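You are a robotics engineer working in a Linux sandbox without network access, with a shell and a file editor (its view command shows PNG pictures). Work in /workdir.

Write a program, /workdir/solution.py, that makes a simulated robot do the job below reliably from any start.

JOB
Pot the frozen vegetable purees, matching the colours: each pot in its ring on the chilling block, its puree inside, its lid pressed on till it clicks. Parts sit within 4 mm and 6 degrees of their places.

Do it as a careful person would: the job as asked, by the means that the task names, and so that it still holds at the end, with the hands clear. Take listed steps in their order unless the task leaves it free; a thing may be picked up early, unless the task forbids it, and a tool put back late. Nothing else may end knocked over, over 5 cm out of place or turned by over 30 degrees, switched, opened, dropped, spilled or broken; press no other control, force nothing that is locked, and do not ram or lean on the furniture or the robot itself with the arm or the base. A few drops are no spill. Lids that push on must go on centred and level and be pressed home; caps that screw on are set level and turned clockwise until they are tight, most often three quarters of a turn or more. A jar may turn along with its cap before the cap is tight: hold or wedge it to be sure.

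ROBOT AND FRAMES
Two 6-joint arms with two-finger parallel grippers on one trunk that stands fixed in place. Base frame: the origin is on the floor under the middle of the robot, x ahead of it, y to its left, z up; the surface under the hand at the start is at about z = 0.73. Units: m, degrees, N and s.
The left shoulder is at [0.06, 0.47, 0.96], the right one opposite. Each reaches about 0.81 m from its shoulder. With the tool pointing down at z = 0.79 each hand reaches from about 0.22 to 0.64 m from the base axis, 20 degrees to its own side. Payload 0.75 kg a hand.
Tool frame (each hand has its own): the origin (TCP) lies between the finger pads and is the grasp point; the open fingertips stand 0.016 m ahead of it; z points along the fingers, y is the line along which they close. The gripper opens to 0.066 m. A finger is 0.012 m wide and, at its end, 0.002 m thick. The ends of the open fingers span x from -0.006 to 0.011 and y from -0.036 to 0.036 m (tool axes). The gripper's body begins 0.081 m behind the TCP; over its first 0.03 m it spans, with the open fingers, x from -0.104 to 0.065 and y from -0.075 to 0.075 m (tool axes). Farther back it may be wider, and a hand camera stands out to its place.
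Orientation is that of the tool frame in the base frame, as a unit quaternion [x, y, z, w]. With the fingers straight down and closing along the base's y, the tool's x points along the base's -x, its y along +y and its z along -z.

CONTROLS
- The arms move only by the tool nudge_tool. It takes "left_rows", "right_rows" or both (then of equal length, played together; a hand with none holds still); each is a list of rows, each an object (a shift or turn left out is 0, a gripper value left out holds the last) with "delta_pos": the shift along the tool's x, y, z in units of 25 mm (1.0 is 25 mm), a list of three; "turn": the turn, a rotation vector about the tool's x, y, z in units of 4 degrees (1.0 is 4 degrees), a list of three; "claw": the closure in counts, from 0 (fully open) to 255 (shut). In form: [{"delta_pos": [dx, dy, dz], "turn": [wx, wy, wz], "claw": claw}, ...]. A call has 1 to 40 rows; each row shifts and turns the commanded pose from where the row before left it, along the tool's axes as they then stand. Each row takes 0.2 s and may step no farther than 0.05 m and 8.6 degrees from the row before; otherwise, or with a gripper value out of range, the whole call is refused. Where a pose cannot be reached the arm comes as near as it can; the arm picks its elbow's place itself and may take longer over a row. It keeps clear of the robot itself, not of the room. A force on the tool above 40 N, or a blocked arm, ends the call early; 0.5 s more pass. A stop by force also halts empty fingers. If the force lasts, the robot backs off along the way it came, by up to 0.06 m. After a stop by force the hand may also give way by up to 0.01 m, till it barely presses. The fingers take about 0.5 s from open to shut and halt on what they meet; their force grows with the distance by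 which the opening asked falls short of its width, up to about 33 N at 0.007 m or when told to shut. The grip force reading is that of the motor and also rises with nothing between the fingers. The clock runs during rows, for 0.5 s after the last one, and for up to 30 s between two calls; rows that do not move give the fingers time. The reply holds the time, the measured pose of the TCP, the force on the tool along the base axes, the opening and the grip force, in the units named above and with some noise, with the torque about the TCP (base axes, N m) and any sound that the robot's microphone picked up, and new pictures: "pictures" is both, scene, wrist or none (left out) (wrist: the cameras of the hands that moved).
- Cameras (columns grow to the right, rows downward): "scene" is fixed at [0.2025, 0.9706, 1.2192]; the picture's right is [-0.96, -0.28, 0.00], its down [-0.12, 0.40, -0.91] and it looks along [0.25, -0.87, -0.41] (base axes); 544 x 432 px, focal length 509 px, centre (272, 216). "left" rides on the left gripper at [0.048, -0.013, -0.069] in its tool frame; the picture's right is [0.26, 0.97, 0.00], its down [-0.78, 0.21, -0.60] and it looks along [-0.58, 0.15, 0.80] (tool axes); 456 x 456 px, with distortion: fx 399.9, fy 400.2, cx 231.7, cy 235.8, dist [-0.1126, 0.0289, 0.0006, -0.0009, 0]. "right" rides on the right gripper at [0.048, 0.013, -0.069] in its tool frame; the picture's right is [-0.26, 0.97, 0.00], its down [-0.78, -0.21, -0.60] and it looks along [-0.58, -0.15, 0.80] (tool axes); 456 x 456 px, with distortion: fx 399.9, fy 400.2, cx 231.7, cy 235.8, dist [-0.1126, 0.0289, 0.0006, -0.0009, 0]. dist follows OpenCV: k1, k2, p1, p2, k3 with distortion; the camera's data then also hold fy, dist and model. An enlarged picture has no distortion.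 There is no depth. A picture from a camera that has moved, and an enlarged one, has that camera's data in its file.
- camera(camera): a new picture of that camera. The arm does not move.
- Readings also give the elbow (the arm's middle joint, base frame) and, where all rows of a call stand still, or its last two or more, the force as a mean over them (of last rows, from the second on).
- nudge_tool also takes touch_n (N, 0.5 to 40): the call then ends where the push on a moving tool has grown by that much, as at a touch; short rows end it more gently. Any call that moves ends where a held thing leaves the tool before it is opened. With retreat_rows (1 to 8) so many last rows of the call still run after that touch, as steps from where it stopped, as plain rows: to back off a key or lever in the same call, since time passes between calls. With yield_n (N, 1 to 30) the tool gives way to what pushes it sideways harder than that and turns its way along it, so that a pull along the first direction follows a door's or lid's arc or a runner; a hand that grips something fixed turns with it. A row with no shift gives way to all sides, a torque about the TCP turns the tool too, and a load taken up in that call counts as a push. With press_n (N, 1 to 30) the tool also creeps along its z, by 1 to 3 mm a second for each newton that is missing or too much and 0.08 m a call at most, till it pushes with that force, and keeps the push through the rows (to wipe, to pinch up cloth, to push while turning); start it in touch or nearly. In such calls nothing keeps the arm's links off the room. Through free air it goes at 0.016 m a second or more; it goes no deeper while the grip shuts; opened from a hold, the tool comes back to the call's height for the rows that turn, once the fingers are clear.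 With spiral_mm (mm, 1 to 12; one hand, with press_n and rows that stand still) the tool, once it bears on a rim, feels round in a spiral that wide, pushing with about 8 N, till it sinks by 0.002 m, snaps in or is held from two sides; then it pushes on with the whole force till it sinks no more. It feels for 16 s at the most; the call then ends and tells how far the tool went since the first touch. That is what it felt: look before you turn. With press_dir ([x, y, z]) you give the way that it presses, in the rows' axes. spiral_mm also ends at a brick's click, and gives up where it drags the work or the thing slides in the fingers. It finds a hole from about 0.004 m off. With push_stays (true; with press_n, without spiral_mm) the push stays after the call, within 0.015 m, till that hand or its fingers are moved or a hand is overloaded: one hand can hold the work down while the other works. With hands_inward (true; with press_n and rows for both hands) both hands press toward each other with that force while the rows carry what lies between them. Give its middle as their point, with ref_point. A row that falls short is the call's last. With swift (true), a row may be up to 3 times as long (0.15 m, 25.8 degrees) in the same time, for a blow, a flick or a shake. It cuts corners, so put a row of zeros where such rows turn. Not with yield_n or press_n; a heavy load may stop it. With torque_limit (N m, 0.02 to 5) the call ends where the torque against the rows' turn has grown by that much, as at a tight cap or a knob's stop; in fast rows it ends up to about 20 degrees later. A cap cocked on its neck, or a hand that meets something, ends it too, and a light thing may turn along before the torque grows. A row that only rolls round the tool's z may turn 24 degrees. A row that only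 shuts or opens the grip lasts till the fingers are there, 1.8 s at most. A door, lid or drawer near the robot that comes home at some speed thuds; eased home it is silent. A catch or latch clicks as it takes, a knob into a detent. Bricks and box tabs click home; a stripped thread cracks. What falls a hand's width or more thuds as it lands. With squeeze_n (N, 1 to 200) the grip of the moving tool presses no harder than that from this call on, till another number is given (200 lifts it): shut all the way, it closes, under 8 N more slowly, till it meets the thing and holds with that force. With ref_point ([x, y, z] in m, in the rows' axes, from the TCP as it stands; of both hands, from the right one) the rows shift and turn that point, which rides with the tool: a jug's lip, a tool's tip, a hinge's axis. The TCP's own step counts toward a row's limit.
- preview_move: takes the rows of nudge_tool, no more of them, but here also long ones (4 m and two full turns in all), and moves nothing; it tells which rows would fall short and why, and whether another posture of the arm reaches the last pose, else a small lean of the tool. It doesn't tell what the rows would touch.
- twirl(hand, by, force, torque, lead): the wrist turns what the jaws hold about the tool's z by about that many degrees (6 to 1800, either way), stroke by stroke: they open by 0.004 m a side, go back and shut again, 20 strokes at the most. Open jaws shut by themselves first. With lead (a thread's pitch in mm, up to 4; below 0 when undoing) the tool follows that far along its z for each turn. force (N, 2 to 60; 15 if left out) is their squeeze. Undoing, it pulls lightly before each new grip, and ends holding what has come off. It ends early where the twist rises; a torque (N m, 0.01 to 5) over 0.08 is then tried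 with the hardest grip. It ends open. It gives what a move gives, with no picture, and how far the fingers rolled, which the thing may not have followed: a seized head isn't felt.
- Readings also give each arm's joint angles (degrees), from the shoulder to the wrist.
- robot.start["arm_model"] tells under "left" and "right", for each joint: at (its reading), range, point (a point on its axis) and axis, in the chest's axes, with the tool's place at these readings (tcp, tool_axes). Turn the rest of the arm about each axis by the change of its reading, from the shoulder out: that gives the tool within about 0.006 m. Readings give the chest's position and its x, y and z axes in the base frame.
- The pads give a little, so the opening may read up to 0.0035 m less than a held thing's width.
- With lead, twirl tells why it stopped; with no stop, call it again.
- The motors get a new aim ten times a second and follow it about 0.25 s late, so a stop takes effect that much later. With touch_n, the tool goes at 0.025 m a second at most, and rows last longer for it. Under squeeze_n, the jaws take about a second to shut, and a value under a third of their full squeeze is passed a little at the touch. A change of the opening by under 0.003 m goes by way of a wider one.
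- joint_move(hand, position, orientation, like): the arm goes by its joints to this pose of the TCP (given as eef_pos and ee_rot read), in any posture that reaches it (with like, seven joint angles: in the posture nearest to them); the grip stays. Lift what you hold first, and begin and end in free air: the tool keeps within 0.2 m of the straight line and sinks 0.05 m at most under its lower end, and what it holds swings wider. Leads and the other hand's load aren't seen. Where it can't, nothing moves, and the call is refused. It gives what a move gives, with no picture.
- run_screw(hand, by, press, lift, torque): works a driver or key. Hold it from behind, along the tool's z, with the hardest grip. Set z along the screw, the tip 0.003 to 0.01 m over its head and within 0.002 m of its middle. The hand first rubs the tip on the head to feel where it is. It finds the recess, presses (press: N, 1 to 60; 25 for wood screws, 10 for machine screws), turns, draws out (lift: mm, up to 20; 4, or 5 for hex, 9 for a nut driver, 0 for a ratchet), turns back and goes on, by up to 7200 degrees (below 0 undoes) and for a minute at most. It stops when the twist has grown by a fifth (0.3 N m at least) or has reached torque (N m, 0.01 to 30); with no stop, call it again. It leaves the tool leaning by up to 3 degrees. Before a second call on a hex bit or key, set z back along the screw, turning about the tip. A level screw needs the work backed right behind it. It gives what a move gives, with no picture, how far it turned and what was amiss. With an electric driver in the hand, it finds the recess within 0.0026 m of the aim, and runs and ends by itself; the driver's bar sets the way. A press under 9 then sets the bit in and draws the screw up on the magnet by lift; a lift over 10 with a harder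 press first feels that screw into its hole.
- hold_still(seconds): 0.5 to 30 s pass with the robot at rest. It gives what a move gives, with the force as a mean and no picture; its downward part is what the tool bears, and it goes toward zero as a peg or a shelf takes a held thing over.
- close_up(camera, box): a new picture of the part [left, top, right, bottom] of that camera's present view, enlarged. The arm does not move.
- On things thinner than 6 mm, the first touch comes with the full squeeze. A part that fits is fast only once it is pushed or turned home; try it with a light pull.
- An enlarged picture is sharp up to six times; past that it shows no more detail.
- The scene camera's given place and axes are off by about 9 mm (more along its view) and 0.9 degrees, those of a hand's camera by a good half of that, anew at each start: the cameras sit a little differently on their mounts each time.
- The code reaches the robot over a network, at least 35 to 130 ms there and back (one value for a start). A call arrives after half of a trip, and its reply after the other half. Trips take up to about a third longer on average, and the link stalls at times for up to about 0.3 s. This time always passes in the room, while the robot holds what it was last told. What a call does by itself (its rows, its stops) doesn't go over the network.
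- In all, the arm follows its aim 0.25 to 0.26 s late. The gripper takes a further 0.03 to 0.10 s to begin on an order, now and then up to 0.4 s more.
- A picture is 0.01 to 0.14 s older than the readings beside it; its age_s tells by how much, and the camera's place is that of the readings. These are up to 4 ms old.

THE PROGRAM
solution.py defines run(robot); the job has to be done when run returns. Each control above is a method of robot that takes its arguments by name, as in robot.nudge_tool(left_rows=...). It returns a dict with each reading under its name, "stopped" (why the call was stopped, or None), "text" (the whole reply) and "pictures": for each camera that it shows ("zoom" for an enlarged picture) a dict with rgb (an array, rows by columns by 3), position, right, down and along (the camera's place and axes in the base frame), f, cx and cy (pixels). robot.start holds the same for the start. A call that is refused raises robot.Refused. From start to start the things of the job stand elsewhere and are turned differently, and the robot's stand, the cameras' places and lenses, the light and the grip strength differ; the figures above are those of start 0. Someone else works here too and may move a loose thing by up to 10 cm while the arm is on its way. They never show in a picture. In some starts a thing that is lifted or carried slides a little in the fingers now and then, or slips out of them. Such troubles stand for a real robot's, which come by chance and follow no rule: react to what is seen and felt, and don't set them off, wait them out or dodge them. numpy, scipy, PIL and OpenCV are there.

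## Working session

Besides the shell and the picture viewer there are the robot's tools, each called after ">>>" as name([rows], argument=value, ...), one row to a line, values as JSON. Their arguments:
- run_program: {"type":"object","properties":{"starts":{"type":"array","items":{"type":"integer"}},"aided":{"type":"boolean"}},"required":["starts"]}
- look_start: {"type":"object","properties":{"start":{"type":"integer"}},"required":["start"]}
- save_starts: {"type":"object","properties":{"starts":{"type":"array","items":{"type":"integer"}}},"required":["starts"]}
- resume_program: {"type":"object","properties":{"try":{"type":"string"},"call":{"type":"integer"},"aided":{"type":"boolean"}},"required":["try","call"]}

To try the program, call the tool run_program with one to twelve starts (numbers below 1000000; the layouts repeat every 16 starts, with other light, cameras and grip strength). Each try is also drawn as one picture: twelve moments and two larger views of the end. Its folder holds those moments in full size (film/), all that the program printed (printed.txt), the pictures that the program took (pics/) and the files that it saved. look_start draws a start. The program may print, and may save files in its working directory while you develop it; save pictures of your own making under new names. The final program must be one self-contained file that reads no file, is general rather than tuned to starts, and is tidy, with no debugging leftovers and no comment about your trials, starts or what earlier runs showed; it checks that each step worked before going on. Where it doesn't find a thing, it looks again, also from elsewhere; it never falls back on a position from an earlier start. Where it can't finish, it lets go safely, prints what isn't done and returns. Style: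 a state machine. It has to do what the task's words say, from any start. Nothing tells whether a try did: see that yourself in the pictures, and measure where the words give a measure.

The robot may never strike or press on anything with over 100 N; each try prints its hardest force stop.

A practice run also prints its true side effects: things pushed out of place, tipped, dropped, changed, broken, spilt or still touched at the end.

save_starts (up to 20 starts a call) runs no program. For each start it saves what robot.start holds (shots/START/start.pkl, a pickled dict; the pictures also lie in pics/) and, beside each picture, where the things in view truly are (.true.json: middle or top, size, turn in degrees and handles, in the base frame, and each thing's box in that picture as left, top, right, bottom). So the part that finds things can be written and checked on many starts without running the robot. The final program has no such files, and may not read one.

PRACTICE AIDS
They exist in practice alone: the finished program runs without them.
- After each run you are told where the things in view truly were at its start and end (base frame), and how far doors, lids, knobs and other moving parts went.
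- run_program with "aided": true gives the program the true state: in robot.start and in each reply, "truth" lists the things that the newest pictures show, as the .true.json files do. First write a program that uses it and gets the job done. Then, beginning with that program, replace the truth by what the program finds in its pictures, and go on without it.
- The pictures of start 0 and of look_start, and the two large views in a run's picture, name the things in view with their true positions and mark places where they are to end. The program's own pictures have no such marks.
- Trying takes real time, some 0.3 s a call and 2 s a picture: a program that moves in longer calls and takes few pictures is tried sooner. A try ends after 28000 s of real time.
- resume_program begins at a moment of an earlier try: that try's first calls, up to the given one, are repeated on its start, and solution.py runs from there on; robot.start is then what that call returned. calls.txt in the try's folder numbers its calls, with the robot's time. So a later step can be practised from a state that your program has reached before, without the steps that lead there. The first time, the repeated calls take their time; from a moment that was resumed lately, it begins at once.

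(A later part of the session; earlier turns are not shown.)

View /workdir/v/a.png

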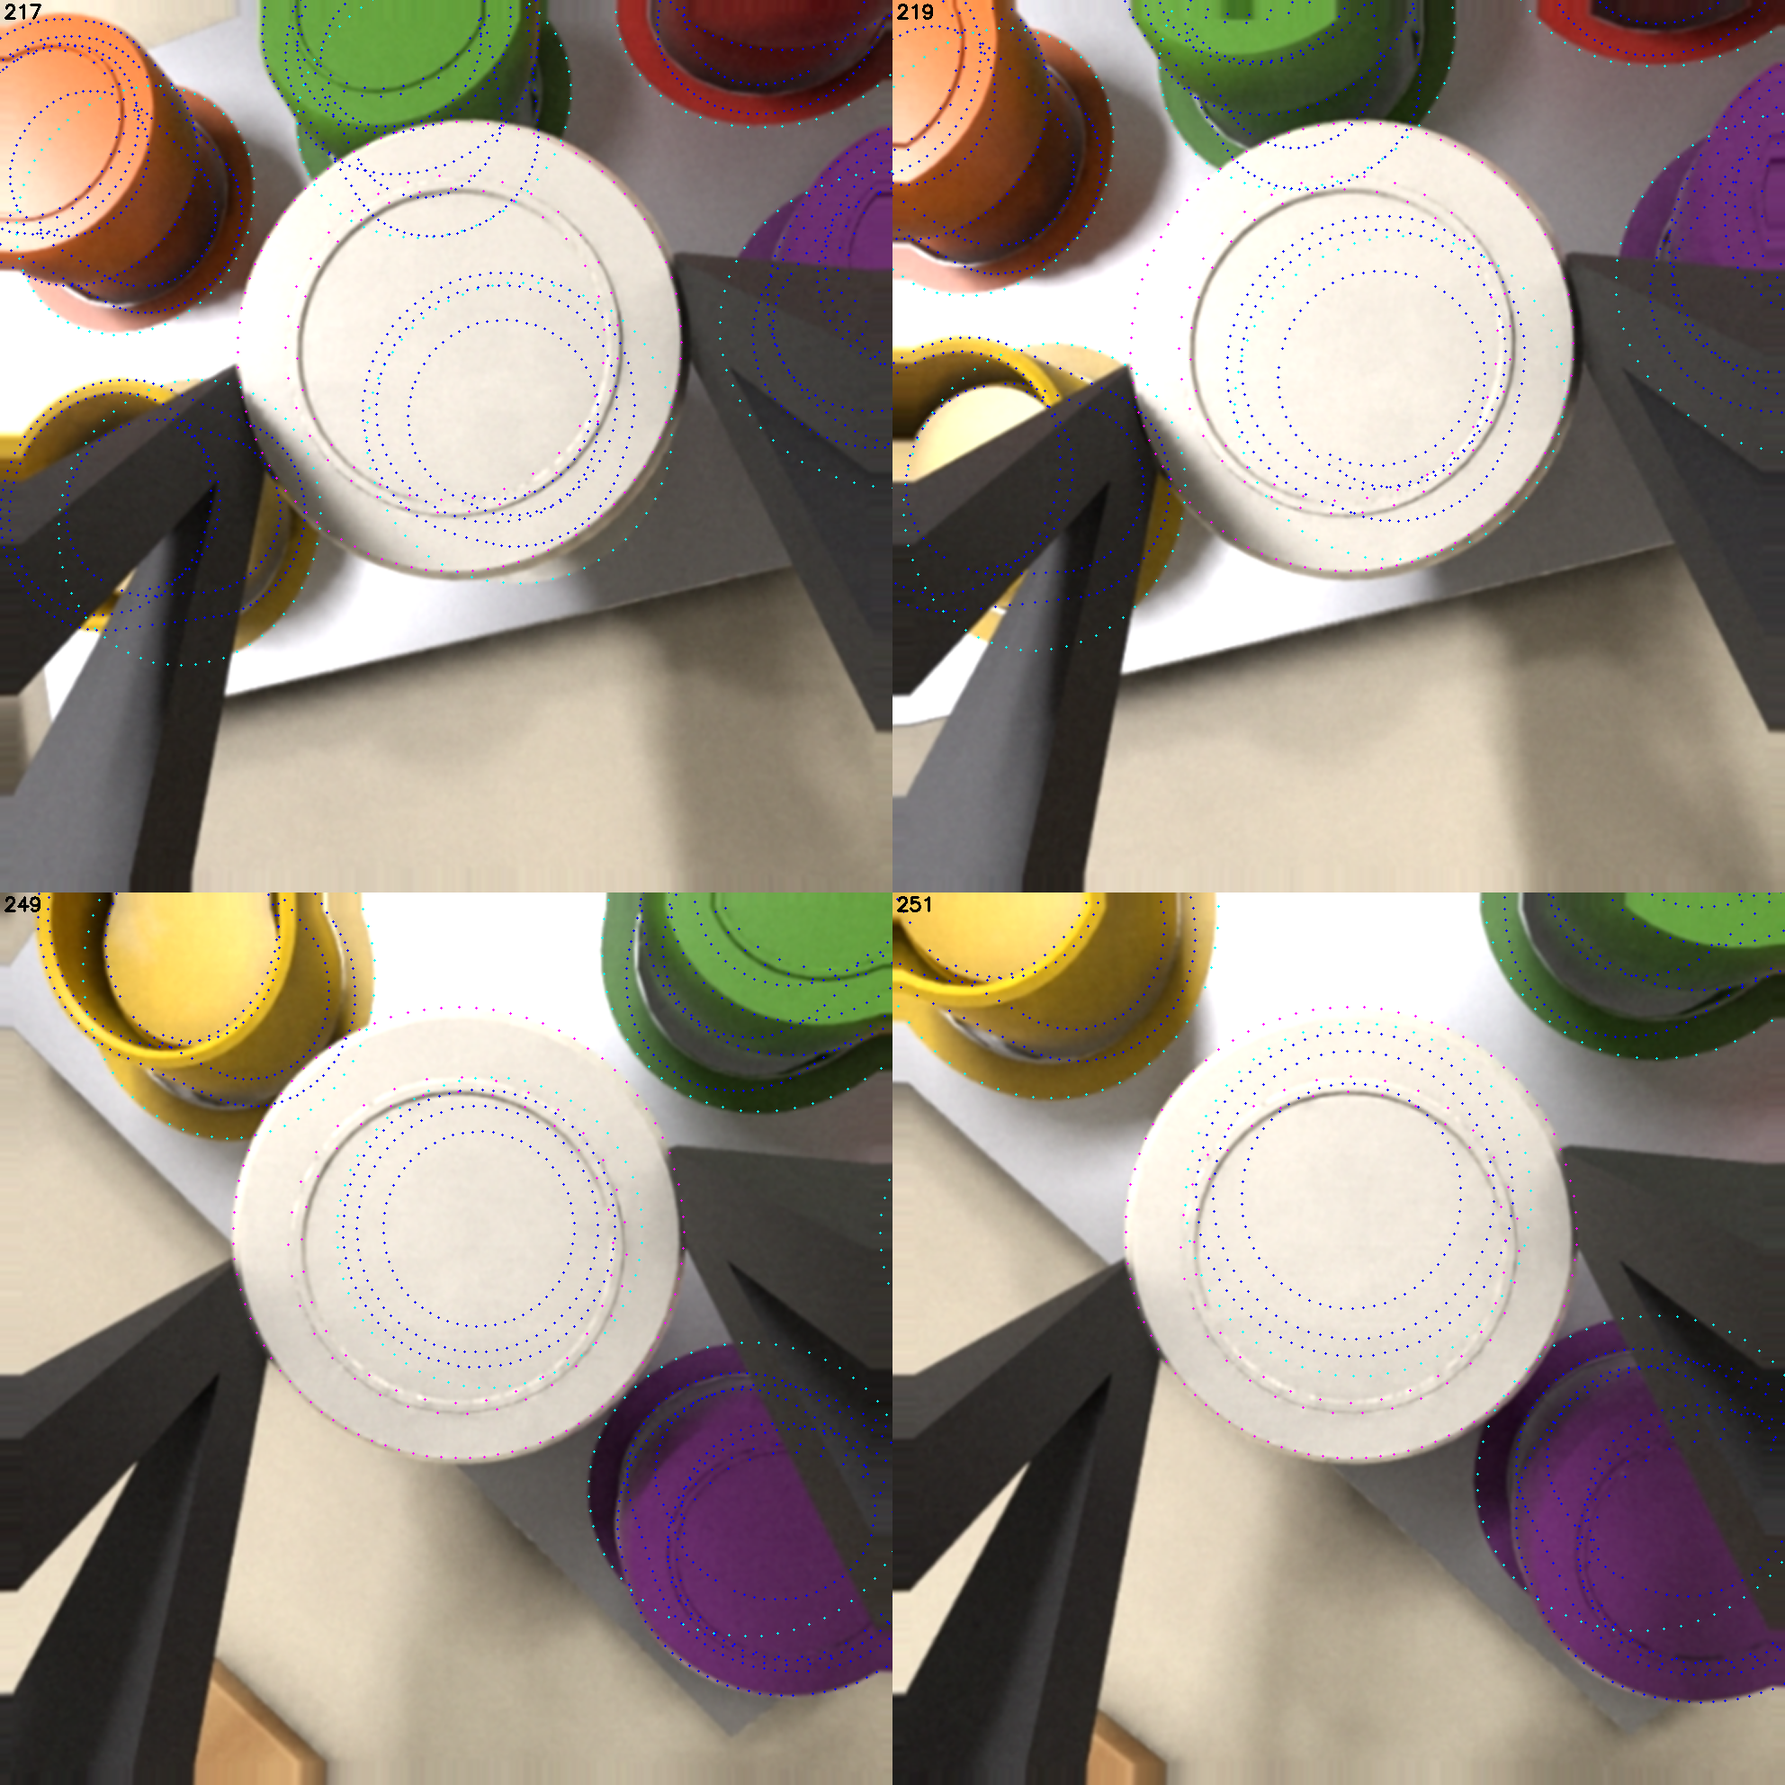

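>>> run_program(starts=[48,49,50,51,52,53,54,55,60,61,62,63], aided=true)

```text
start 48: the program ran to its end; ended at 1218 s after 715 calls; force stops 0; side effects: none; picture: runs/023_start48/film.png
truly, at the start (base frame, m): chilling block middle [0.53, 0.0, 0.74], turned -90.0 degrees; orange freezer pot middle [0.632, 0.284, 0.761], turned 42.0 degrees; frozen carrot puree middle [0.4, 0.077, 0.745], turned 176.0 degrees; green freezer pot middle [0.754, 0.276, 0.752], turned 87.0 degrees; frozen pea puree middle [0.595, -0.341, 0.754], turned 99.0 degrees; red freezer pot middle [0.599, 0.197, 0.761], turned -46.0 degrees; frozen tomato puree middle [0.418, 0.227, 0.754], turned 103.0 degrees; yellow freezer pot middle [0.565, 0.383, 0.761], turned -5.0 degrees; frozen pumpkin puree middle [0.493, 0.484, 0.745], turned -127.0 degrees; white freezer pot middle [0.682, 0.457, 0.757], turned -99.0 degrees; frozen potato puree middle [0.503, -0.422, 0.754], turned 104.0 degrees; purple freezer pot middle [0.374, 0.324, 0.757], turned 33.0 degrees; frozen beetroot puree middle [0.323, 0.006, 0.745], turned -178.0 degrees; orange pot lid middle [0.669, -0.468, 0.742], turned 18.0 degrees; green pot lid middle [0.398, -0.15, 0.743], turned 175.0 degrees; red pot lid middle [0.537, -0.179, 0.747], turned -24.0 degrees
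truly, at the end (base frame, m): chilling block middle [0.53, 0.0, 0.74], turned -90.0 degrees; orange freezer pot middle [0.573, 0.082, 0.758], turned 26.0 degrees; green freezer pot middle [0.573, 0.0, 0.758], turned 57.0 degrees; red freezer pot middle [0.572, -0.082, 0.758], turned -85.0 degrees; yellow freezer pot middle [0.49, 0.083, 0.758], turned -36.0 degrees; frozen pumpkin puree middle [0.49, 0.082, 0.755], turned -161.0 degrees; white freezer pot middle [0.489, 0.0, 0.758], turned -151.0 degrees; frozen potato puree middle [0.489, 0.001, 0.755], turned 136.0 degrees; purple freezer pot middle [0.488, -0.082, 0.758], turned 102.0 degrees; orange pot lid middle [0.573, 0.082, 0.776], turned 30.0 degrees; green pot lid middle [0.573, 0.0, 0.776], turned 123.0 degrees; red pot lid middle [0.572, -0.082, 0.776], turned -24.0 degrees; yellow pot lid middle [0.49, 0.083, 0.777], turned -19.0 degrees; white pot lid middle [0.489, 0.0, 0.776], turned -137.0 degrees; purple pot lid middle [0.488, -0.082, 0.776], turned -114.0 degrees; beech board middle [0.53, 0.305, 0.734], turned -90.0 degrees
[715] !!! All six pots are filled and their lids have clicked. | real 1645 s, cpu 97 s, calls 715

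start 49: the program ran to its end; ended at 1336 s after 740 calls; force stops 0; side effects: none; picture: runs/023_start49/film.png
truly, at the start (base frame, m): chilling block middle [0.53, 0.0, 0.74], turned -90.0 degrees; orange freezer pot middle [0.515, 0.498, 0.752], turned 25.0 degrees; frozen carrot puree middle [0.376, 0.006, 0.745], turned -96.0 degrees; green freezer pot middle [0.761, 0.351, 0.752], turned 53.0 degrees; frozen pea puree middle [0.374, -0.254, 0.75], turned -127.0 degrees; red freezer pot middle [0.539, 0.169, 0.761], turned -91.0 degrees; frozen tomato puree middle [0.369, 0.079, 0.745], turned -176.0 degrees; yellow freezer pot middle [0.649, 0.514, 0.752], turned 42.0 degrees; frozen pumpkin puree middle [0.621, 0.299, 0.754], turned -36.0 degrees; white freezer pot middle [0.53, 0.335, 0.761], turned -13.0 degrees; frozen potato puree middle [0.446, -0.35, 0.754], turned 52.0 degrees; purple freezer pot middle [0.438, 0.313, 0.761], turned -109.0 degrees; frozen beetroot puree middle [0.724, 0.258, 0.745], turned -23.0 degrees; orange pot lid middle [0.527, -0.429, 0.747], turned -25.0 degrees; green pot lid middle [0.718, -0.527, 0.738], turned 48.0 degrees; red pot lid middle [0.695, -0.278, 0.743], turned -8.0 degrees
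truly, at the end (base frame, m): chilling block middle [0.53, 0.0, 0.74], turned -90.0 degrees; orange freezer pot middle [0.572, 0.082, 0.758], turned -2.0 degrees; green freezer pot middle [0.572, 0.001, 0.758], turned 13.0 degrees; red freezer pot middle [0.572, -0.081, 0.758], turned 128.0 degrees; yellow freezer pot middle [0.488, 0.083, 0.758], turned -4.0 degrees; frozen pumpkin puree middle [0.489, 0.084, 0.755], turned -61.0 degrees; white freezer pot middle [0.487, 0.0, 0.758], turned -38.0 degrees; frozen potato puree middle [0.487, -0.001, 0.755], turned 60.0 degrees; purple freezer pot middle [0.488, -0.083, 0.758], turned -103.0 degrees; frozen beetroot puree middle [0.724, 0.258, 0.745], turned -23.0 degrees; orange pot lid middle [0.572, 0.082, 0.776], turned 73.0 degrees; green pot lid middle [0.572, 0.001, 0.776], turned 92.0 degrees; red pot lid middle [0.572, -0.081, 0.776], turned -12.0 degrees; yellow pot lid middle [0.488, 0.083, 0.776], turned -116.0 degrees; white pot lid middle [0.488, 0.0, 0.777], turned 164.0 degrees; purple pot lid middle [0.335, -0.105, 0.738], turned -85.0 degrees
[740] !!! Not done: purple puree, purple lid | real 1714 s, cpu 112 s, calls 740

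start 50: the program ran to its end; ended at 1231 s after 722 calls; force stops 0; side effects: none; picture: runs/023_start50/film.png
truly, at the start (base frame, m): chilling block middle [0.555, 0.015, 0.74], turned -88.0 degrees; orange freezer pot middle [0.246, 0.306, 0.752], turned -13.0 degrees; frozen carrot puree middle [0.402, 0.035, 0.745], turned 12.0 degrees; green freezer pot middle [0.624, 0.52, 0.752], turned -95.0 degrees; frozen pea puree middle [0.338, -0.462, 0.745], turned 58.0 degrees; red freezer pot middle [0.514, 0.274, 0.761], turned 104.0 degrees; frozen tomato puree middle [0.637, 0.239, 0.754], turned 87.0 degrees; yellow freezer pot middle [0.639, 0.314, 0.761], turned 79.0 degrees; frozen pumpkin puree middle [0.519, 0.483, 0.745], turned 123.0 degrees; white freezer pot middle [0.748, 0.347, 0.752], turned -129.0 degrees; frozen potato puree middle [0.334, 0.02, 0.745], turned 21.0 degrees; purple freezer pot middle [0.368, 0.214, 0.756], turned -124.0 degrees; frozen beetroot puree middle [0.434, 0.414, 0.754], turned 97.0 degrees; orange pot lid middle [0.632, -0.557, 0.738], turned 91.0 degrees; green pot lid middle [0.399, -0.152, 0.743], turned 44.0 degrees; red pot lid middle [0.653, -0.405, 0.747], turned -114.0 degrees
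truly, at the end (base frame, m): chilling block middle [0.555, 0.015, 0.74], turned -88.0 degrees; orange freezer pot middle [0.594, 0.097, 0.758], turned 96.0 degrees; frozen carrot puree middle [0.594, 0.098, 0.755], turned 42.0 degrees; green freezer pot middle [0.597, 0.016, 0.758], turned -118.0 degrees; red freezer pot middle [0.599, -0.066, 0.758], turned 45.0 degrees; yellow freezer pot middle [0.51, 0.095, 0.758], turned 55.0 degrees; white freezer pot middle [0.513, 0.013, 0.758], turned -172.0 degrees; purple freezer pot middle [0.514, -0.068, 0.758], turned -52.0 degrees; orange pot lid middle [0.632, -0.557, 0.738], turned 91.0 degrees; green pot lid middle [0.597, 0.016, 0.776], turned -25.0 degrees; red pot lid middle [0.599, -0.066, 0.776], turned -80.0 degrees; yellow pot lid middle [0.51, 0.096, 0.777], turned 84.0 degrees; white pot lid middle [0.513, 0.013, 0.776], turned -41.0 degrees; purple pot lid middle [0.514, -0.068, 0.776], turned -135.0 degrees; beech board middle [0.53, 0.305, 0.734], turned -90.0 degrees; beech board middle [0.53, -0.305, 0.734], turned -90.0 degrees
[722] !!! Not done: orange lid | real 1611 s, cpu 107 s, calls 722

start 51: the program ran to its end; ended at 1413 s after 774 calls; force stops 0; side effects: none; picture: runs/023_start51/film.png
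truly, at the start (base frame, m): chilling block middle [0.524, 0.006, 0.74], turned -81.0 degrees; orange freezer pot middle [0.547, 0.463, 0.757], turned 108.0 degrees; frozen carrot puree middle [0.367, -0.166, 0.745], turned -80.0 degrees; green freezer pot middle [0.339, 0.248, 0.752], turned 126.0 degrees; frozen pea puree middle [0.458, -0.511, 0.745], turned 18.0 degrees; red freezer pot middle [0.298, 0.029, 0.752], turned -12.0 degrees; frozen tomato puree middle [0.561, 0.208, 0.754], turned 115.0 degrees; yellow freezer pot middle [0.738, 0.304, 0.752], turned -150.0 degrees; frozen pumpkin puree middle [0.375, 0.404, 0.75], turned -3.0 degrees; white freezer pot middle [0.78, 0.427, 0.752], turned 108.0 degrees; frozen potato puree middle [0.374, -0.047, 0.745], turned -56.0 degrees; purple freezer pot middle [0.489, 0.237, 0.761], turned -66.0 degrees; frozen beetroot puree middle [0.325, 0.121, 0.745], turned 138.0 degrees; orange pot lid middle [0.643, -0.515, 0.738], turned 45.0 degrees; green pot lid middle [0.613, -0.389, 0.747], turned -163.0 degrees; red pot lid middle [0.332, -0.282, 0.738], turned -112.0 degrees
truly, at the end (base frame, m): chilling block middle [0.525, 0.006, 0.74], turned -82.0 degrees; orange freezer pot middle [0.555, 0.093, 0.758], turned 56.0 degrees; green freezer pot middle [0.566, 0.013, 0.758], turned -159.0 degrees; red freezer pot middle [0.579, -0.069, 0.758], turned -51.0 degrees; yellow freezer pot middle [0.472, 0.082, 0.758], turned 149.0 degrees; frozen pumpkin puree middle [0.472, 0.08, 0.755], turned 51.0 degrees; white freezer pot middle [0.484, 0.0, 0.758], turned 95.0 degrees; frozen potato puree middle [0.483, 0.002, 0.755], turned -49.0 degrees; purple freezer pot middle [0.496, -0.08, 0.758], turned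 -47.0 degrees; orange pot lid middle [0.555, 0.093, 0.776], turned 53.0 degrees; green pot lid middle [0.566, 0.013, 0.777], turned -137.0 degrees; red pot lid middle [0.579, -0.069, 0.776], turned -166.0 degrees; yellow pot lid middle [0.472, 0.082, 0.776], turned 85.0 degrees; white pot lid middle [0.484, 0.0, 0.776], turned -123.0 degrees; purple pot lid middle [0.496, -0.08, 0.776], turned -147.0 degrees; beech board middle [0.53, -0.305, 0.734], turned -90.0 degrees
[774] !!! Not done: green lid | real 1909 s, cpu 89 s, calls 774

start 52: the program ran to its end; ended at 1488 s after 822 calls; force stops 0; side effects: none; picture: runs/023_start52/film.png
truly, at the start (base frame, m): chilling block middle [0.546, -0.009, 0.74], turned -96.0 degrees; orange freezer pot middle [0.713, 0.427, 0.752], turned -134.0 degrees; frozen carrot puree middle [0.44, -0.246, 0.754], turned 107.0 degrees; green freezer pot middle [0.608, 0.334, 0.761], turned -23.0 degrees; frozen pea puree middle [0.362, -0.128, 0.745], turned -83.0 degrees; red freezer pot middle [0.301, 0.38, 0.752], turned 88.0 degrees; frozen tomato puree middle [0.566, 0.515, 0.745], turned 140.0 degrees; yellow freezer pot middle [0.474, 0.254, 0.761], turned 76.0 degrees; frozen pumpkin puree middle [0.491, 0.334, 0.754], turned 70.0 degrees; white freezer pot middle [0.352, 0.298, 0.757], turned -39.0 degrees; frozen potato puree middle [0.408, -0.489, 0.745], turned -62.0 degrees; purple freezer pot middle [0.453, 0.419, 0.761], turned 79.0 degrees; frozen beetroot puree middle [0.37, -0.012, 0.745], turned -87.0 degrees; orange pot lid middle [0.621, -0.515, 0.738], turned 81.0 degrees; green pot lid middle [0.337, -0.252, 0.738], turned 45.0 degrees; red pot lid middle [0.621, -0.248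, 0.747], turned -61.0 degrees
truly, at the end (base frame, m): chilling block middle [0.547, -0.009, 0.74], turned -96.0 degrees; orange freezer pot middle [0.598, 0.068, 0.758], turned -162.0 degrees; green freezer pot middle [0.589, -0.014, 0.758], turned -16.0 degrees; red freezer pot middle [0.581, -0.095, 0.758], turned 32.0 degrees; yellow freezer pot middle [0.513, 0.077, 0.758], turned 60.0 degrees; white freezer pot middle [0.505, -0.004, 0.758], turned 9.0 degrees; purple freezer pot middle [0.497, -0.086, 0.758], turned 78.0 degrees; orange pot lid middle [0.598, 0.068, 0.776], turned 163.0 degrees; green pot lid middle [0.589, -0.014, 0.776], turned -103.0 degrees; red pot lid middle [0.581, -0.095, 0.776], turned -47.0 degrees; yellow pot lid middle [0.513, 0.077, 0.777], turned -71.0 degrees; white pot lid middle [0.505, -0.004, 0.776], turned -177.0 degrees; purple pot lid middle [0.497, -0.086, 0.776], turned 103.0 degrees; beech board middle [0.514, 0.311, 0.734], turned -93.0 degrees; beech board middle [0.53, -0.305, 0.734], turned -90.0 degrees
[822] !!! Not done: yellow lid | real 2010 s, cpu 112 s, calls 822

start 53: the program ran to its end; ended at 1272 s after 680 calls; force stops 0; side effects: none; picture: runs/023_start53/film.png
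truly, at the start (base frame, m): chilling block middle [0.553, 0.009, 0.74], turned -97.0 degrees; orange freezer pot middle [0.587, 0.296, 0.761], turned 10.0 degrees; frozen carrot puree middle [0.4, 0.099, 0.745], turned -123.0 degrees; green freezer pot middle [0.759, 0.282, 0.752], turned -37.0 degrees; frozen pea puree middle [0.375, -0.203, 0.75], turned 2.0 degrees; red freezer pot middle [0.425, 0.492, 0.752], turned -103.0 degrees; frozen tomato puree middle [0.618, 0.504, 0.745], turned 22.0 degrees; yellow freezer pot middle [0.479, 0.215, 0.761], turned 49.0 degrees; frozen pumpkin puree middle [0.299, 0.361, 0.745], turned -3.0 degrees; white freezer pot middle [0.73, 0.382, 0.752], turned -46.0 degrees; frozen potato puree middle [0.557, -0.169, 0.754], turned -132.0 degrees; purple freezer pot middle [0.288, 0.172, 0.752], turned 18.0 degrees; frozen beetroot puree middle [0.33, -0.007, 0.745], turned -109.0 degrees; orange pot lid middle [0.544, -0.392, 0.747], turned -126.0 degrees; green pot lid middle [0.543, -0.5, 0.738], turned -58.0 degrees; red pot lid middle [0.376, -0.112, 0.738], turned -104.0 degrees
truly, at the end (base frame, m): chilling block middle [0.553, 0.009, 0.74], turned -97.0 degrees; orange freezer pot middle [0.606, 0.086, 0.758], turned 0.0 degrees; green freezer pot middle [0.596, 0.004, 0.758], turned -59.0 degrees; red freezer pot middle [0.584, -0.078, 0.758], turned 168.0 degrees; yellow freezer pot middle [0.522, 0.096, 0.758], turned 43.0 degrees; white freezer pot middle [0.512, 0.015, 0.758], turned -85.0 degrees; purple freezer pot middle [0.5, -0.067, 0.758], turned 8.0 degrees; orange pot lid middle [0.606, 0.086, 0.776], turned -47.0 degrees; green pot lid middle [0.596, 0.004, 0.776], turned -22.0 degrees; red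 pot lid middle [0.584, -0.078, 0.776], turned -126.0 degrees; yellow pot lid middle [0.522, 0.096, 0.777], turned -48.0 degrees; white pot lid middle [0.512, 0.015, 0.776], turned 137.0 degrees; purple pot lid middle [0.5, -0.067, 0.776], turned -169.0 degrees; beech board middle [0.53, 0.305, 0.734], turned -90.0 degrees; beech board middle [0.53, -0.305, 0.734], turned -90.0 degrees
[680] !!! All six pots are filled and their lids have clicked. | real 1653 s, cpu 95 s, calls 680

start 54: the program ran to its end; ended at 1096 s after 623 calls; force stops 0; side effects: none; picture: runs/023_start54/film.png
truly, at the start (base frame, m): chilling block middle [0.48, -0.002, 0.74], turned 0.0 degrees; orange freezer pot middle [0.323, 0.17, 0.752], turned 26.0 degrees; frozen carrot puree middle [0.368, -0.507, 0.745], turned -98.0 degrees; green freezer pot middle [0.759, 0.411, 0.752], turned 87.0 degrees; frozen pea puree middle [0.352, -0.391, 0.745], turned -21.0 degrees; red freezer pot middle [0.449, 0.431, 0.761], turned 102.0 degrees; frozen tomato puree middle [0.603, 0.414, 0.754], turned -85.0 degrees; yellow freezer pot middle [0.522, 0.31, 0.761], turned 12.0 degrees; frozen pumpkin puree middle [0.296, 0.254, 0.745], turned 44.0 degrees; white freezer pot middle [0.541, 0.436, 0.761], turned -173.0 degrees; frozen potato puree middle [0.45, -0.274, 0.754], turned 75.0 degrees; purple freezer pot middle [0.689, 0.32, 0.757], turned -2.0 degrees; frozen beetroot puree middle [0.317, 0.326, 0.745], turned -85.0 degrees; orange pot lid middle [0.728, -0.463, 0.738], turned -70.0 degrees; green pot lid middle [0.558, -0.506, 0.738], turned -25.0 degrees; red pot lid middle [0.473, -0.151, 0.744], turned 160.0 degrees
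truly, at the end (base frame, m): chilling block middle [0.48, -0.002, 0.74], turned 0.0 degrees; orange freezer pot middle [0.398, 0.04, 0.758], turned 41.0 degrees; frozen carrot puree middle [0.398, 0.04, 0.755], turned -156.0 degrees; green freezer pot middle [0.48, 0.04, 0.758], turned 24.0 degrees; frozen pea puree middle [0.477, 0.039, 0.755], turned -81.0 degrees; red freezer pot middle [0.562, 0.04, 0.758], turned 78.0 degrees; yellow freezer pot middle [0.399, -0.044, 0.758], turned -27.0 degrees; white freezer pot middle [0.48, -0.045, 0.758], turned 166.0 degrees; frozen potato puree middle [0.48, -0.044, 0.755], turned 82.0 degrees; purple freezer pot middle [0.563, -0.043, 0.758], turned -160.0 degrees; frozen beetroot puree middle [0.565, -0.044, 0.755], turned -48.0 degrees; orange pot lid middle [0.398, 0.04, 0.776], turned 0.0 degrees; green pot lid middle [0.48, 0.04, 0.776], turned 50.0 degrees; red pot lid middle [0.562, 0.04, 0.776], turned 146.0 degrees; yellow pot lid middle [0.399, -0.044, 0.776], turned -49.0 degrees; white pot lid middle [0.48, -0.045, 0.776], turned -53.0 degrees
[623] !!! All six pots are filled and their lids have clicked. | real 1434 s, cpu 85 s, calls 623

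start 55: the program ran to its end; ended at 1054 s after 620 calls; force stops 0; side effects: none; picture: runs/023_start55/film.png
truly, at the start (base frame, m): chilling block middle [0.507, 0.008, 0.74], turned -94.0 degrees; orange freezer pot middle [0.516, 0.366, 0.761], turned -61.0 degrees; frozen carrot puree middle [0.507, -0.336, 0.754], turned 63.0 degrees; green freezer pot middle [0.56, 0.472, 0.756], turned -167.0 degrees; frozen pea puree middle [0.466, -0.417, 0.754], turned 85.0 degrees; red freezer pot middle [0.329, 0.134, 0.752], turned 107.0 degrees; frozen tomato puree middle [0.76, 0.372, 0.745], turned 179.0 degrees; yellow freezer pot middle [0.668, 0.468, 0.757], turned -104.0 degrees; frozen pumpkin puree middle [0.43, 0.348, 0.754], turned -59.0 degrees; white freezer pot middle [0.371, 0.427, 0.758], turned 47.0 degrees; frozen potato puree middle [0.277, -0.278, 0.745], turned -82.0 degrees; purple freezer pot middle [0.719, 0.279, 0.752], turned 42.0 degrees; frozen beetroot puree middle [0.472, 0.203, 0.754], turned -153.0 degrees; orange pot lid middle [0.766, -0.364, 0.738], turned 152.0 degrees; green pot lid middle [0.36, -0.197, 0.738], turned -150.0 degrees; red pot lid middle [0.615, -0.394, 0.747], turned -163.0 degrees
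truly, at the end (base frame, m): chilling block middle [0.507, 0.008, 0.74], turned -94.0 degrees; orange freezer pot middle [0.556, 0.086, 0.758], turned -70.0 degrees; green freezer pot middle [0.55, 0.005, 0.758], turned 157.0 degrees; red freezer pot middle [0.542, -0.077, 0.758], turned 70.0 degrees; yellow freezer pot middle [0.472, 0.093, 0.758], turned -159.0 degrees; frozen pumpkin puree middle [0.471, 0.095, 0.755], turned -41.0 degrees; white freezer pot middle [0.467, 0.012, 0.758], turned 86.0 degrees; frozen potato puree middle [0.466, 0.011, 0.755], turned -123.0 degrees; purple freezer pot middle [0.46, -0.07, 0.758], turned 8.0 degrees; orange pot lid middle [0.556, 0.086, 0.776], turned -81.0 degrees; green pot lid middle [0.55, 0.005, 0.776], turned 115.0 degrees; red pot lid middle [0.542, -0.077, 0.776], turned -132.0 degrees; yellow pot lid middle [0.472, 0.093, 0.776], turned -60.0 degrees; white pot lid middle [0.467, 0.012, 0.776], turned -138.0 degrees; purple pot lid middle [0.46, -0.07, 0.776], turned 46.0 degrees; pepper shaker middle [0.3, 0.75, 0.774], turned -110.0 degrees
[620] !!! All six pots are filled and their lids have clicked. | real 1436 s, cpu 87 s, calls 620

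start 60: the program ran to its end; ended at 1375 s after 793 calls; force stops 0; side effects: none; picture: runs/023_start60/film.png
truly, at the start (base frame, m): chilling block middle [0.546, 0.018, 0.74], turned -94.0 degrees; orange freezer pot middle [0.391, 0.215, 0.761], turned -18.0 degrees; frozen carrot puree middle [0.462, -0.338, 0.754], turned 96.0 degrees; green freezer pot middle [0.632, 0.301, 0.761], turned 7.0 degrees; frozen pea puree middle [0.432, -0.178, 0.754], turned 7.0 degrees; red freezer pot middle [0.403, 0.029, 0.752], turned 119.0 degrees; frozen tomato puree middle [0.325, 0.068, 0.745], turned -57.0 degrees; yellow freezer pot middle [0.526, 0.325, 0.761], turned 170.0 degrees; frozen pumpkin puree middle [0.444, 0.316, 0.754], turned 60.0 degrees; white freezer pot middle [0.422, 0.511, 0.752], turned 85.0 degrees; frozen potato puree middle [0.594, -0.393, 0.754], turned 90.0 degrees; purple freezer pot middle [0.75, 0.44, 0.752], turned -36.0 degrees; frozen beetroot puree middle [0.314, 0.47, 0.745], turned -114.0 degrees; orange pot lid middle [0.728, -0.291, 0.738], turned 96.0 degrees; green pot lid middle [0.488, -0.463, 0.743], turned -156.0 degrees; red pot lid middle [0.528, -0.175, 0.747], turned -107.0 degrees
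truly, at the end (base frame, m): chilling block middle [0.547, 0.018, 0.74], turned -94.0 degrees; orange freezer pot middle [0.593, 0.095, 0.758], turned 8.0 degrees; green freezer pot middle [0.588, 0.014, 0.758], turned 10.0 degrees; red freezer pot middle [0.583, -0.067, 0.758], turned 98.0 degrees; yellow freezer pot middle [0.51, 0.103, 0.758], turned 151.0 degrees; frozen pumpkin puree middle [0.509, 0.104, 0.755], turned 56.0 degrees; white freezer pot middle [0.505, 0.021, 0.758], turned 47.0 degrees; frozen potato puree middle [0.504, 0.02, 0.755], turned 112.0 degrees; purple freezer pot middle [0.499, -0.061, 0.758], turned -77.0 degrees; frozen beetroot puree middle [0.5, -0.06, 0.755], turned -85.0 degrees; orange pot lid middle [0.594, 0.095, 0.777], turned 104.0 degrees; green pot lid middle [0.588, 0.014, 0.776], turned -13.0 degrees; red pot lid middle [0.583, -0.067, 0.776], turned -103.0 degrees; yellow pot lid middle [0.51, 0.103, 0.776], turned 135.0 degrees; white pot lid middle [0.505, 0.021, 0.776], turned -8.0 degrees; purple pot lid middle [0.499, -0.061, 0.776], turned -19.0 degrees
[793] !!! Not done: orange lid | real 1916 s, cpu 99 s, calls 793

start 61: the program ran to its end; ended at 1078 s after 650 calls; force stops 0; side effects: none; picture: runs/023_start61/film.png
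truly, at the start (base frame, m): chilling block middle [0.46, -0.024, 0.74], turned 11.0 degrees; orange freezer pot middle [0.355, 0.235, 0.752], turned 132.0 degrees; frozen carrot puree middle [0.495, -0.537, 0.745], turned 2.0 degrees; green freezer pot middle [0.524, 0.147, 0.757], turned 122.0 degrees; frozen pea puree middle [0.647, -0.386, 0.754], turned 2.0 degrees; red freezer pot middle [0.386, 0.318, 0.761], turned -94.0 degrees; frozen tomato puree middle [0.617, 0.172, 0.754], turned -157.0 degrees; yellow freezer pot middle [0.688, 0.34, 0.757], turned 172.0 degrees; frozen pumpkin puree middle [0.537, 0.458, 0.75], turned 97.0 degrees; white freezer pot middle [0.539, 0.277, 0.761], turned -101.0 degrees; frozen potato puree middle [0.536, -0.21, 0.754], turned 105.0 degrees; purple freezer pot middle [0.382, 0.145, 0.757], turned 14.0 degrees; frozen beetroot puree middle [0.393, 0.439, 0.754], turned -10.0 degrees; orange pot lid middle [0.603, -0.528, 0.738], turned 171.0 degrees; green pot lid middle [0.54, -0.296, 0.747], turned 157.0 degrees; red pot lid middle [0.29, -0.196, 0.738], turned 163.0 degrees
truly, at the end (base frame, m): chilling block middle [0.461, -0.024, 0.74], turned 11.0 degrees; orange freezer pot middle [0.372, 0.001, 0.758], turned 95.0 degrees; frozen carrot puree middle [0.374, 0.001, 0.755], turned 76.0 degrees; green freezer pot middle [0.453, 0.017, 0.758], turned 117.0 degrees; frozen pea puree middle [0.454, 0.017, 0.755], turned 36.0 degrees; red freezer pot middle [0.533, 0.033, 0.758], turned -75.0 degrees; frozen tomato puree middle [0.532, 0.036, 0.755], turned -163.0 degrees; yellow freezer pot middle [0.388, -0.08, 0.758], turned 128.0 degrees; frozen pumpkin puree middle [0.387, -0.08, 0.755], turned 8.0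 degrees; white freezer pot middle [0.468, -0.065, 0.758], turned -118.0 degrees; frozen potato puree middle [0.47, -0.063, 0.755], turned 123.0 degrees; orange pot lid middle [0.372, 0.001, 0.776], turned -127.0 degrees; green pot lid middle [0.453, 0.017, 0.776], turned -178.0 degrees; red pot lid middle [0.533, 0.033, 0.776], turned 112.0 degrees; yellow pot lid middle [0.388, -0.08, 0.776], turned 131.0 degrees; white pot lid middle [0.468, -0.065, 0.776], turned -80.0 degrees
[650] !!! All six pots are filled and their lids have clicked. | real 1491 s, cpu 78 s, calls 650

start 62: the program ran to its end; ended at 1136 s after 642 calls; force stops 0; side effects: none; picture: runs/023_start62/film.png
truly, at the start (base frame, m): chilling block middle [0.535, 0.005, 0.74], turned -92.0 degrees; orange freezer pot middle [0.452, 0.284, 0.761], turned -135.0 degrees; frozen carrot puree middle [0.407, -0.471, 0.745], turned 44.0 degrees; green freezer pot middle [0.604, 0.508, 0.752], turned -123.0 degrees; frozen pea puree middle [0.504, -0.405, 0.754], turned 101.0 degrees; red freezer pot middle [0.371, 0.192, 0.757], turned -83.0 degrees; frozen tomato puree middle [0.53, 0.185, 0.754], turned 83.0 degrees; yellow freezer pot middle [0.277, 0.284, 0.752], turned 93.0 degrees; frozen pumpkin puree middle [0.683, 0.299, 0.75], turned 12.0 degrees; white freezer pot middle [0.514, 0.459, 0.758], turned 75.0 degrees; frozen potato puree middle [0.551, -0.575, 0.745], turned -10.0 degrees; purple freezer pot middle [0.777, 0.346, 0.752], turned -107.0 degrees; frozen beetroot puree middle [0.394, 0.05, 0.745], turned -74.0 degrees; orange pot lid middle [0.56, -0.281, 0.747], turned -70.0 degrees; green pot lid middle [0.361, -0.319, 0.738], turned 89.0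 degrees; red pot lid middle [0.299, -0.153, 0.738], turned -146.0 degrees
truly, at the end (base frame, m): chilling block middle [0.535, 0.005, 0.74], turned -92.0 degrees; orange freezer pot middle [0.579, 0.085, 0.758], turned -122.0 degrees; green freezer pot middle [0.577, 0.004, 0.758], turned -113.0 degrees; red freezer pot middle [0.574, -0.078, 0.758], turned -155.0 degrees; yellow freezer pot middle [0.494, 0.088, 0.758], turned 124.0 degrees; frozen pumpkin puree middle [0.496, 0.09, 0.755], turned -75.0 degrees; white freezer pot middle [0.493, 0.006, 0.758], turned 18.0 degrees; frozen potato puree middle [0.494, 0.008, 0.755], turned 73.0 degrees; purple freezer pot middle [0.491, -0.076, 0.758], turned -125.0 degrees; orange pot lid middle [0.579, 0.085, 0.776], turned -13.0 degrees; green pot lid middle [0.577, 0.004, 0.776], turned -12.0 degrees; red pot lid middle [0.574, -0.078, 0.776], turned 161.0 degrees; yellow pot lid middle [0.494, 0.088, 0.777], turned 92.0 degrees; white pot lid middle [0.493, 0.006, 0.776], turned -11.0 degrees; purple pot lid middle [0.491, -0.076, 0.777], turned 109.0 degrees; beech board middle [0.53, -0.305, 0.734], turned -90.0 degrees
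[642] !!! All six pots are filled and their lids have clicked. | real 1519 s, cpu 86 s, calls 642

start 63: the program ran to its end; ended at 1003 s after 560 calls; force stops 0; side effects: none; picture: runs/023_start63/film.png
truly, at the start (base frame, m): chilling block middle [0.393, -0.019, 0.74], turned 176.0 degrees; orange freezer pot middle [0.377, 0.436, 0.758], turned 99.0 degrees; frozen carrot puree middle [0.348, -0.182, 0.75], turned -124.0 degrees; green freezer pot middle [0.561, 0.423, 0.761], turned -162.0 degrees; frozen pea puree middle [0.336, -0.347, 0.745], turned -155.0 degrees; red freezer pot middle [0.705, 0.481, 0.752], turned -163.0 degrees; frozen tomato puree middle [0.767, 0.407, 0.745], turned 59.0 degrees; yellow freezer pot middle [0.46, 0.425, 0.761], turned 4.0 degrees; frozen pumpkin puree middle [0.45, 0.148, 0.75], turned 127.0 degrees; white freezer pot middle [0.36, 0.204, 0.752], turned -160.0 degrees; frozen potato puree middle [0.701, -0.412, 0.745], turned -168.0 degrees; purple freezer pot middle [0.737, 0.308, 0.752], turned -20.0 degrees; frozen beetroot puree middle [0.527, 0.349, 0.754], turned -78.0 degrees; orange pot lid middle [0.317, -0.258, 0.738], turned -79.0 degrees; green pot lid middle [0.444, -0.379, 0.747], turned 90.0 degrees; red pot lid middle [0.773, -0.378, 0.738], turned 178.0 degrees
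truly, at the end (base frame, m): chilling block middle [0.393, -0.019, 0.74], turned 176.0 degrees; orange freezer pot middle [0.472, -0.066, 0.758], turned 151.0 degrees; frozen carrot puree middle [0.472, -0.066, 0.755], turned 174.0 degrees; green freezer pot middle [0.389, -0.061, 0.758], turned 164.0 degrees; frozen pea puree middle [0.391, -0.061, 0.755], turned -140.0 degrees; red freezer pot middle [0.308, -0.055, 0.758], turned 89.0 degrees; yellow freezer pot middle [0.478, 0.017, 0.758], turned -38.0 degrees; frozen pumpkin puree middle [0.479, 0.02, 0.755], turned 126.0 degrees; white freezer pot middle [0.397, 0.022, 0.758], turned -162.0 degrees; frozen potato puree middle [0.398, 0.022, 0.755], turned -121.0 degrees; purple freezer pot middle [0.314, 0.029, 0.758], turned -147.0 degrees; orange pot lid middle [0.472, -0.066, 0.776], turned -84.0 degrees; green pot lid middle [0.389, -0.061, 0.776], turned 130.0 degrees; red pot lid middle [0.308, -0.055, 0.776], turned -49.0 degrees; yellow pot lid middle [0.478, 0.017, 0.776], turned -93.0 degrees; white pot lid middle [0.397, 0.022, 0.776], turned 42.0 degrees
[560] !!! All six pots are filled and their lids have clicked. | real 1361 s, cpu 81 s, calls 560
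```

```bash
cd /workdir; ls runs | tail -20; wc -l src/*; grep '!!!' runs/023_*/notes.txt | cut -c1-220
```

```text
020_start42
020_start43
020_start44
020_start45
020_start46
020_start47
021_start43
022_start43
023_start48
023_start49
023_start50
023_start51
023_start52
023_start53
023_start54
023_start55
023_start60
023_start61
023_start62
023_start63
  282 src/a_base.py
  215 src/b_view.py
  334 src/c_scene.py
  257 src/d_hand.py
  153 src/e_bench.py
  181 src/f_plan.py
  471 src/g_job.py
 1893 total
runs/023_start48/notes.txt:[715] !!! All six pots are filled and their lids have clicked.
runs/023_start49/notes.txt:[296] !!! purple puree, search: stopped in row 10 (right hand): the arm was blocked (upper arm on something outside); the commanded pose is now the measured one
runs/023_start49/notes.txt:[349] !!! purple puree, search: it is nowhere to be seen
runs/023_start49/notes.txt:[403] !!! purple puree, search: it is nowhere to be seen
runs/023_start49/notes.txt:[552] !!! green lid, centre: it does not show under the hand
runs/023_start49/notes.txt:[740] !!! Not done: purple puree, purple lid
runs/023_start50/notes.txt:[13] !!! survey, survey: the arm fell short
runs/023_start50/notes.txt:[521] !!! orange lid, search: it is nowhere to be seen
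runs/023_start50/notes.txt:[574] !!! orange lid, search: it is nowhere to be seen
runs/023_start50/notes.txt:[722] !!! Not done: orange lid
runs/023_start51/notes.txt:[446] !!! green lid, press: it did not click
runs/023_start51/notes.txt:[459] !!! green lid, press: it did not click
runs/023_start51/notes.txt:[473] !!! green lid, press: it did not click
runs/023_start51/notes.txt:[485] !!! green lid, press: it did not click
runs/023_start51/notes.txt:[497] !!! green lid, press: it did not click
runs/023_start51/notes.txt:[512] !!! green lid, press: it did not click
runs/023_start51/notes.txt:[524] !!! green lid, press: it did not click
runs/023_start51/notes.txt:[537] !!! green lid, press: it did not click
runs/023_start51/notes.txt:[550] !!! green lid, press: it did not click
runs/023_start51/notes.txt:[563] !!! green lid, press: it did not click
runs/023_start51/notes.txt:[576] !!! green lid, press: it did not click
runs/023_start51/notes.txt:[589] !!! green lid, press: it did not click
runs/023_start51/notes.txt:[774] !!! Not done: green lid
runs/023_start52/notes.txt:[327] !!! purple puree, grasp: the fingers did not close on it
runs/023_start52/notes.txt:[331] !!! purple puree, approach: it is not where it was
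runs/023_start52/notes.txt:[663] !!! yellow lid, press: it did not click
runs/023_start52/notes.txt:[676] !!! yellow lid, press: it did not click
runs/023_start52/notes.txt:[689] !!! yellow lid, press: it did not click
runs/023_start52/notes.txt:[702] !!! yellow lid, press: it did not click
runs/023_start52/notes.txt:[716] !!! yellow lid, press: it did not click
runs/023_start52/notes.txt:[730] !!! yellow lid, press: it did not click
runs/023_start52/notes.txt:[743] !!! yellow lid, press: it did not click
runs/023_start52/notes.txt:[755] !!! yellow lid, press: it did not click
runs/023_start52/notes.txt:[769] !!! yellow lid, press: it did not click
runs/023_start52/notes.txt:[783] !!! yellow lid, press: it did not click
runs/023_start52/notes.txt:[797] !!! yellow lid, press: it did not click
runs/023_start52/notes.txt:[809] !!! yellow lid, press: it did not click
runs/023_start52/notes.txt:[822] !!! Not done: yellow lid
runs/023_start53/notes.txt:[680] !!! All six pots are filled and their lids have clicked.
runs/023_start54/notes.txt:[149] !!! purple pot, grasp: the fingers did not close on it
runs/023_start54/notes.txt:[623] !!! All six pots are filled and their lids have clicked.
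runs/023_start55/notes.txt:[335] !!! yellow puree, grasp: stopped in row 7 (left hand): the held thing left the tool; the commanded pose is now the measured one
runs/023_start55/notes.txt:[620] !!! All six pots are filled and their lids have clicked.
runs/023_start60/notes.txt:[503] !!! orange lid, press: it did not click
runs/023_start60/notes.txt:[515] !!! orange lid, press: it did not click
runs/023_start60/notes.txt:[527] !!! orange lid, press: it did not click
runs/023_start60/notes.txt:[539] !!! orange lid, press: it did not click
runs/023_start60/notes.txt:[553] !!! orange lid, press: it did not click
runs/023_start60/notes.txt:[567] !!! orange lid, press: it did not click
runs/023_start60/notes.txt:[581] !!! orange lid, press: it did not click
runs/023_start60/notes.txt:[593] !!! orange lid, press: it did not click
runs/023_start60/notes.txt:[607] !!! orange lid, press: it did not click
runs/023_start60/notes.txt:[621] !!! orange lid, press: it did not click
runs/023_start60/notes.txt:[634] !!! orange lid, press: it did not click
runs/023_start60/notes.txt:[649] !!! orange lid, press: it did not click
runs/023_start60/notes.txt:[793] !!! Not done: orange lid
runs/023_start61/notes.txt:[650] !!! All six pots are filled and their lids have clicked.
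runs/023_start62/notes.txt:[642] !!! All six pots are filled and their lids have clicked.
runs/023_start63/notes.txt:[49] !!! red pot, grasp: it does not show under the hand
runs/023_start63/notes.txt:[560] !!! All six pots are filled and their lids have clicked.
```

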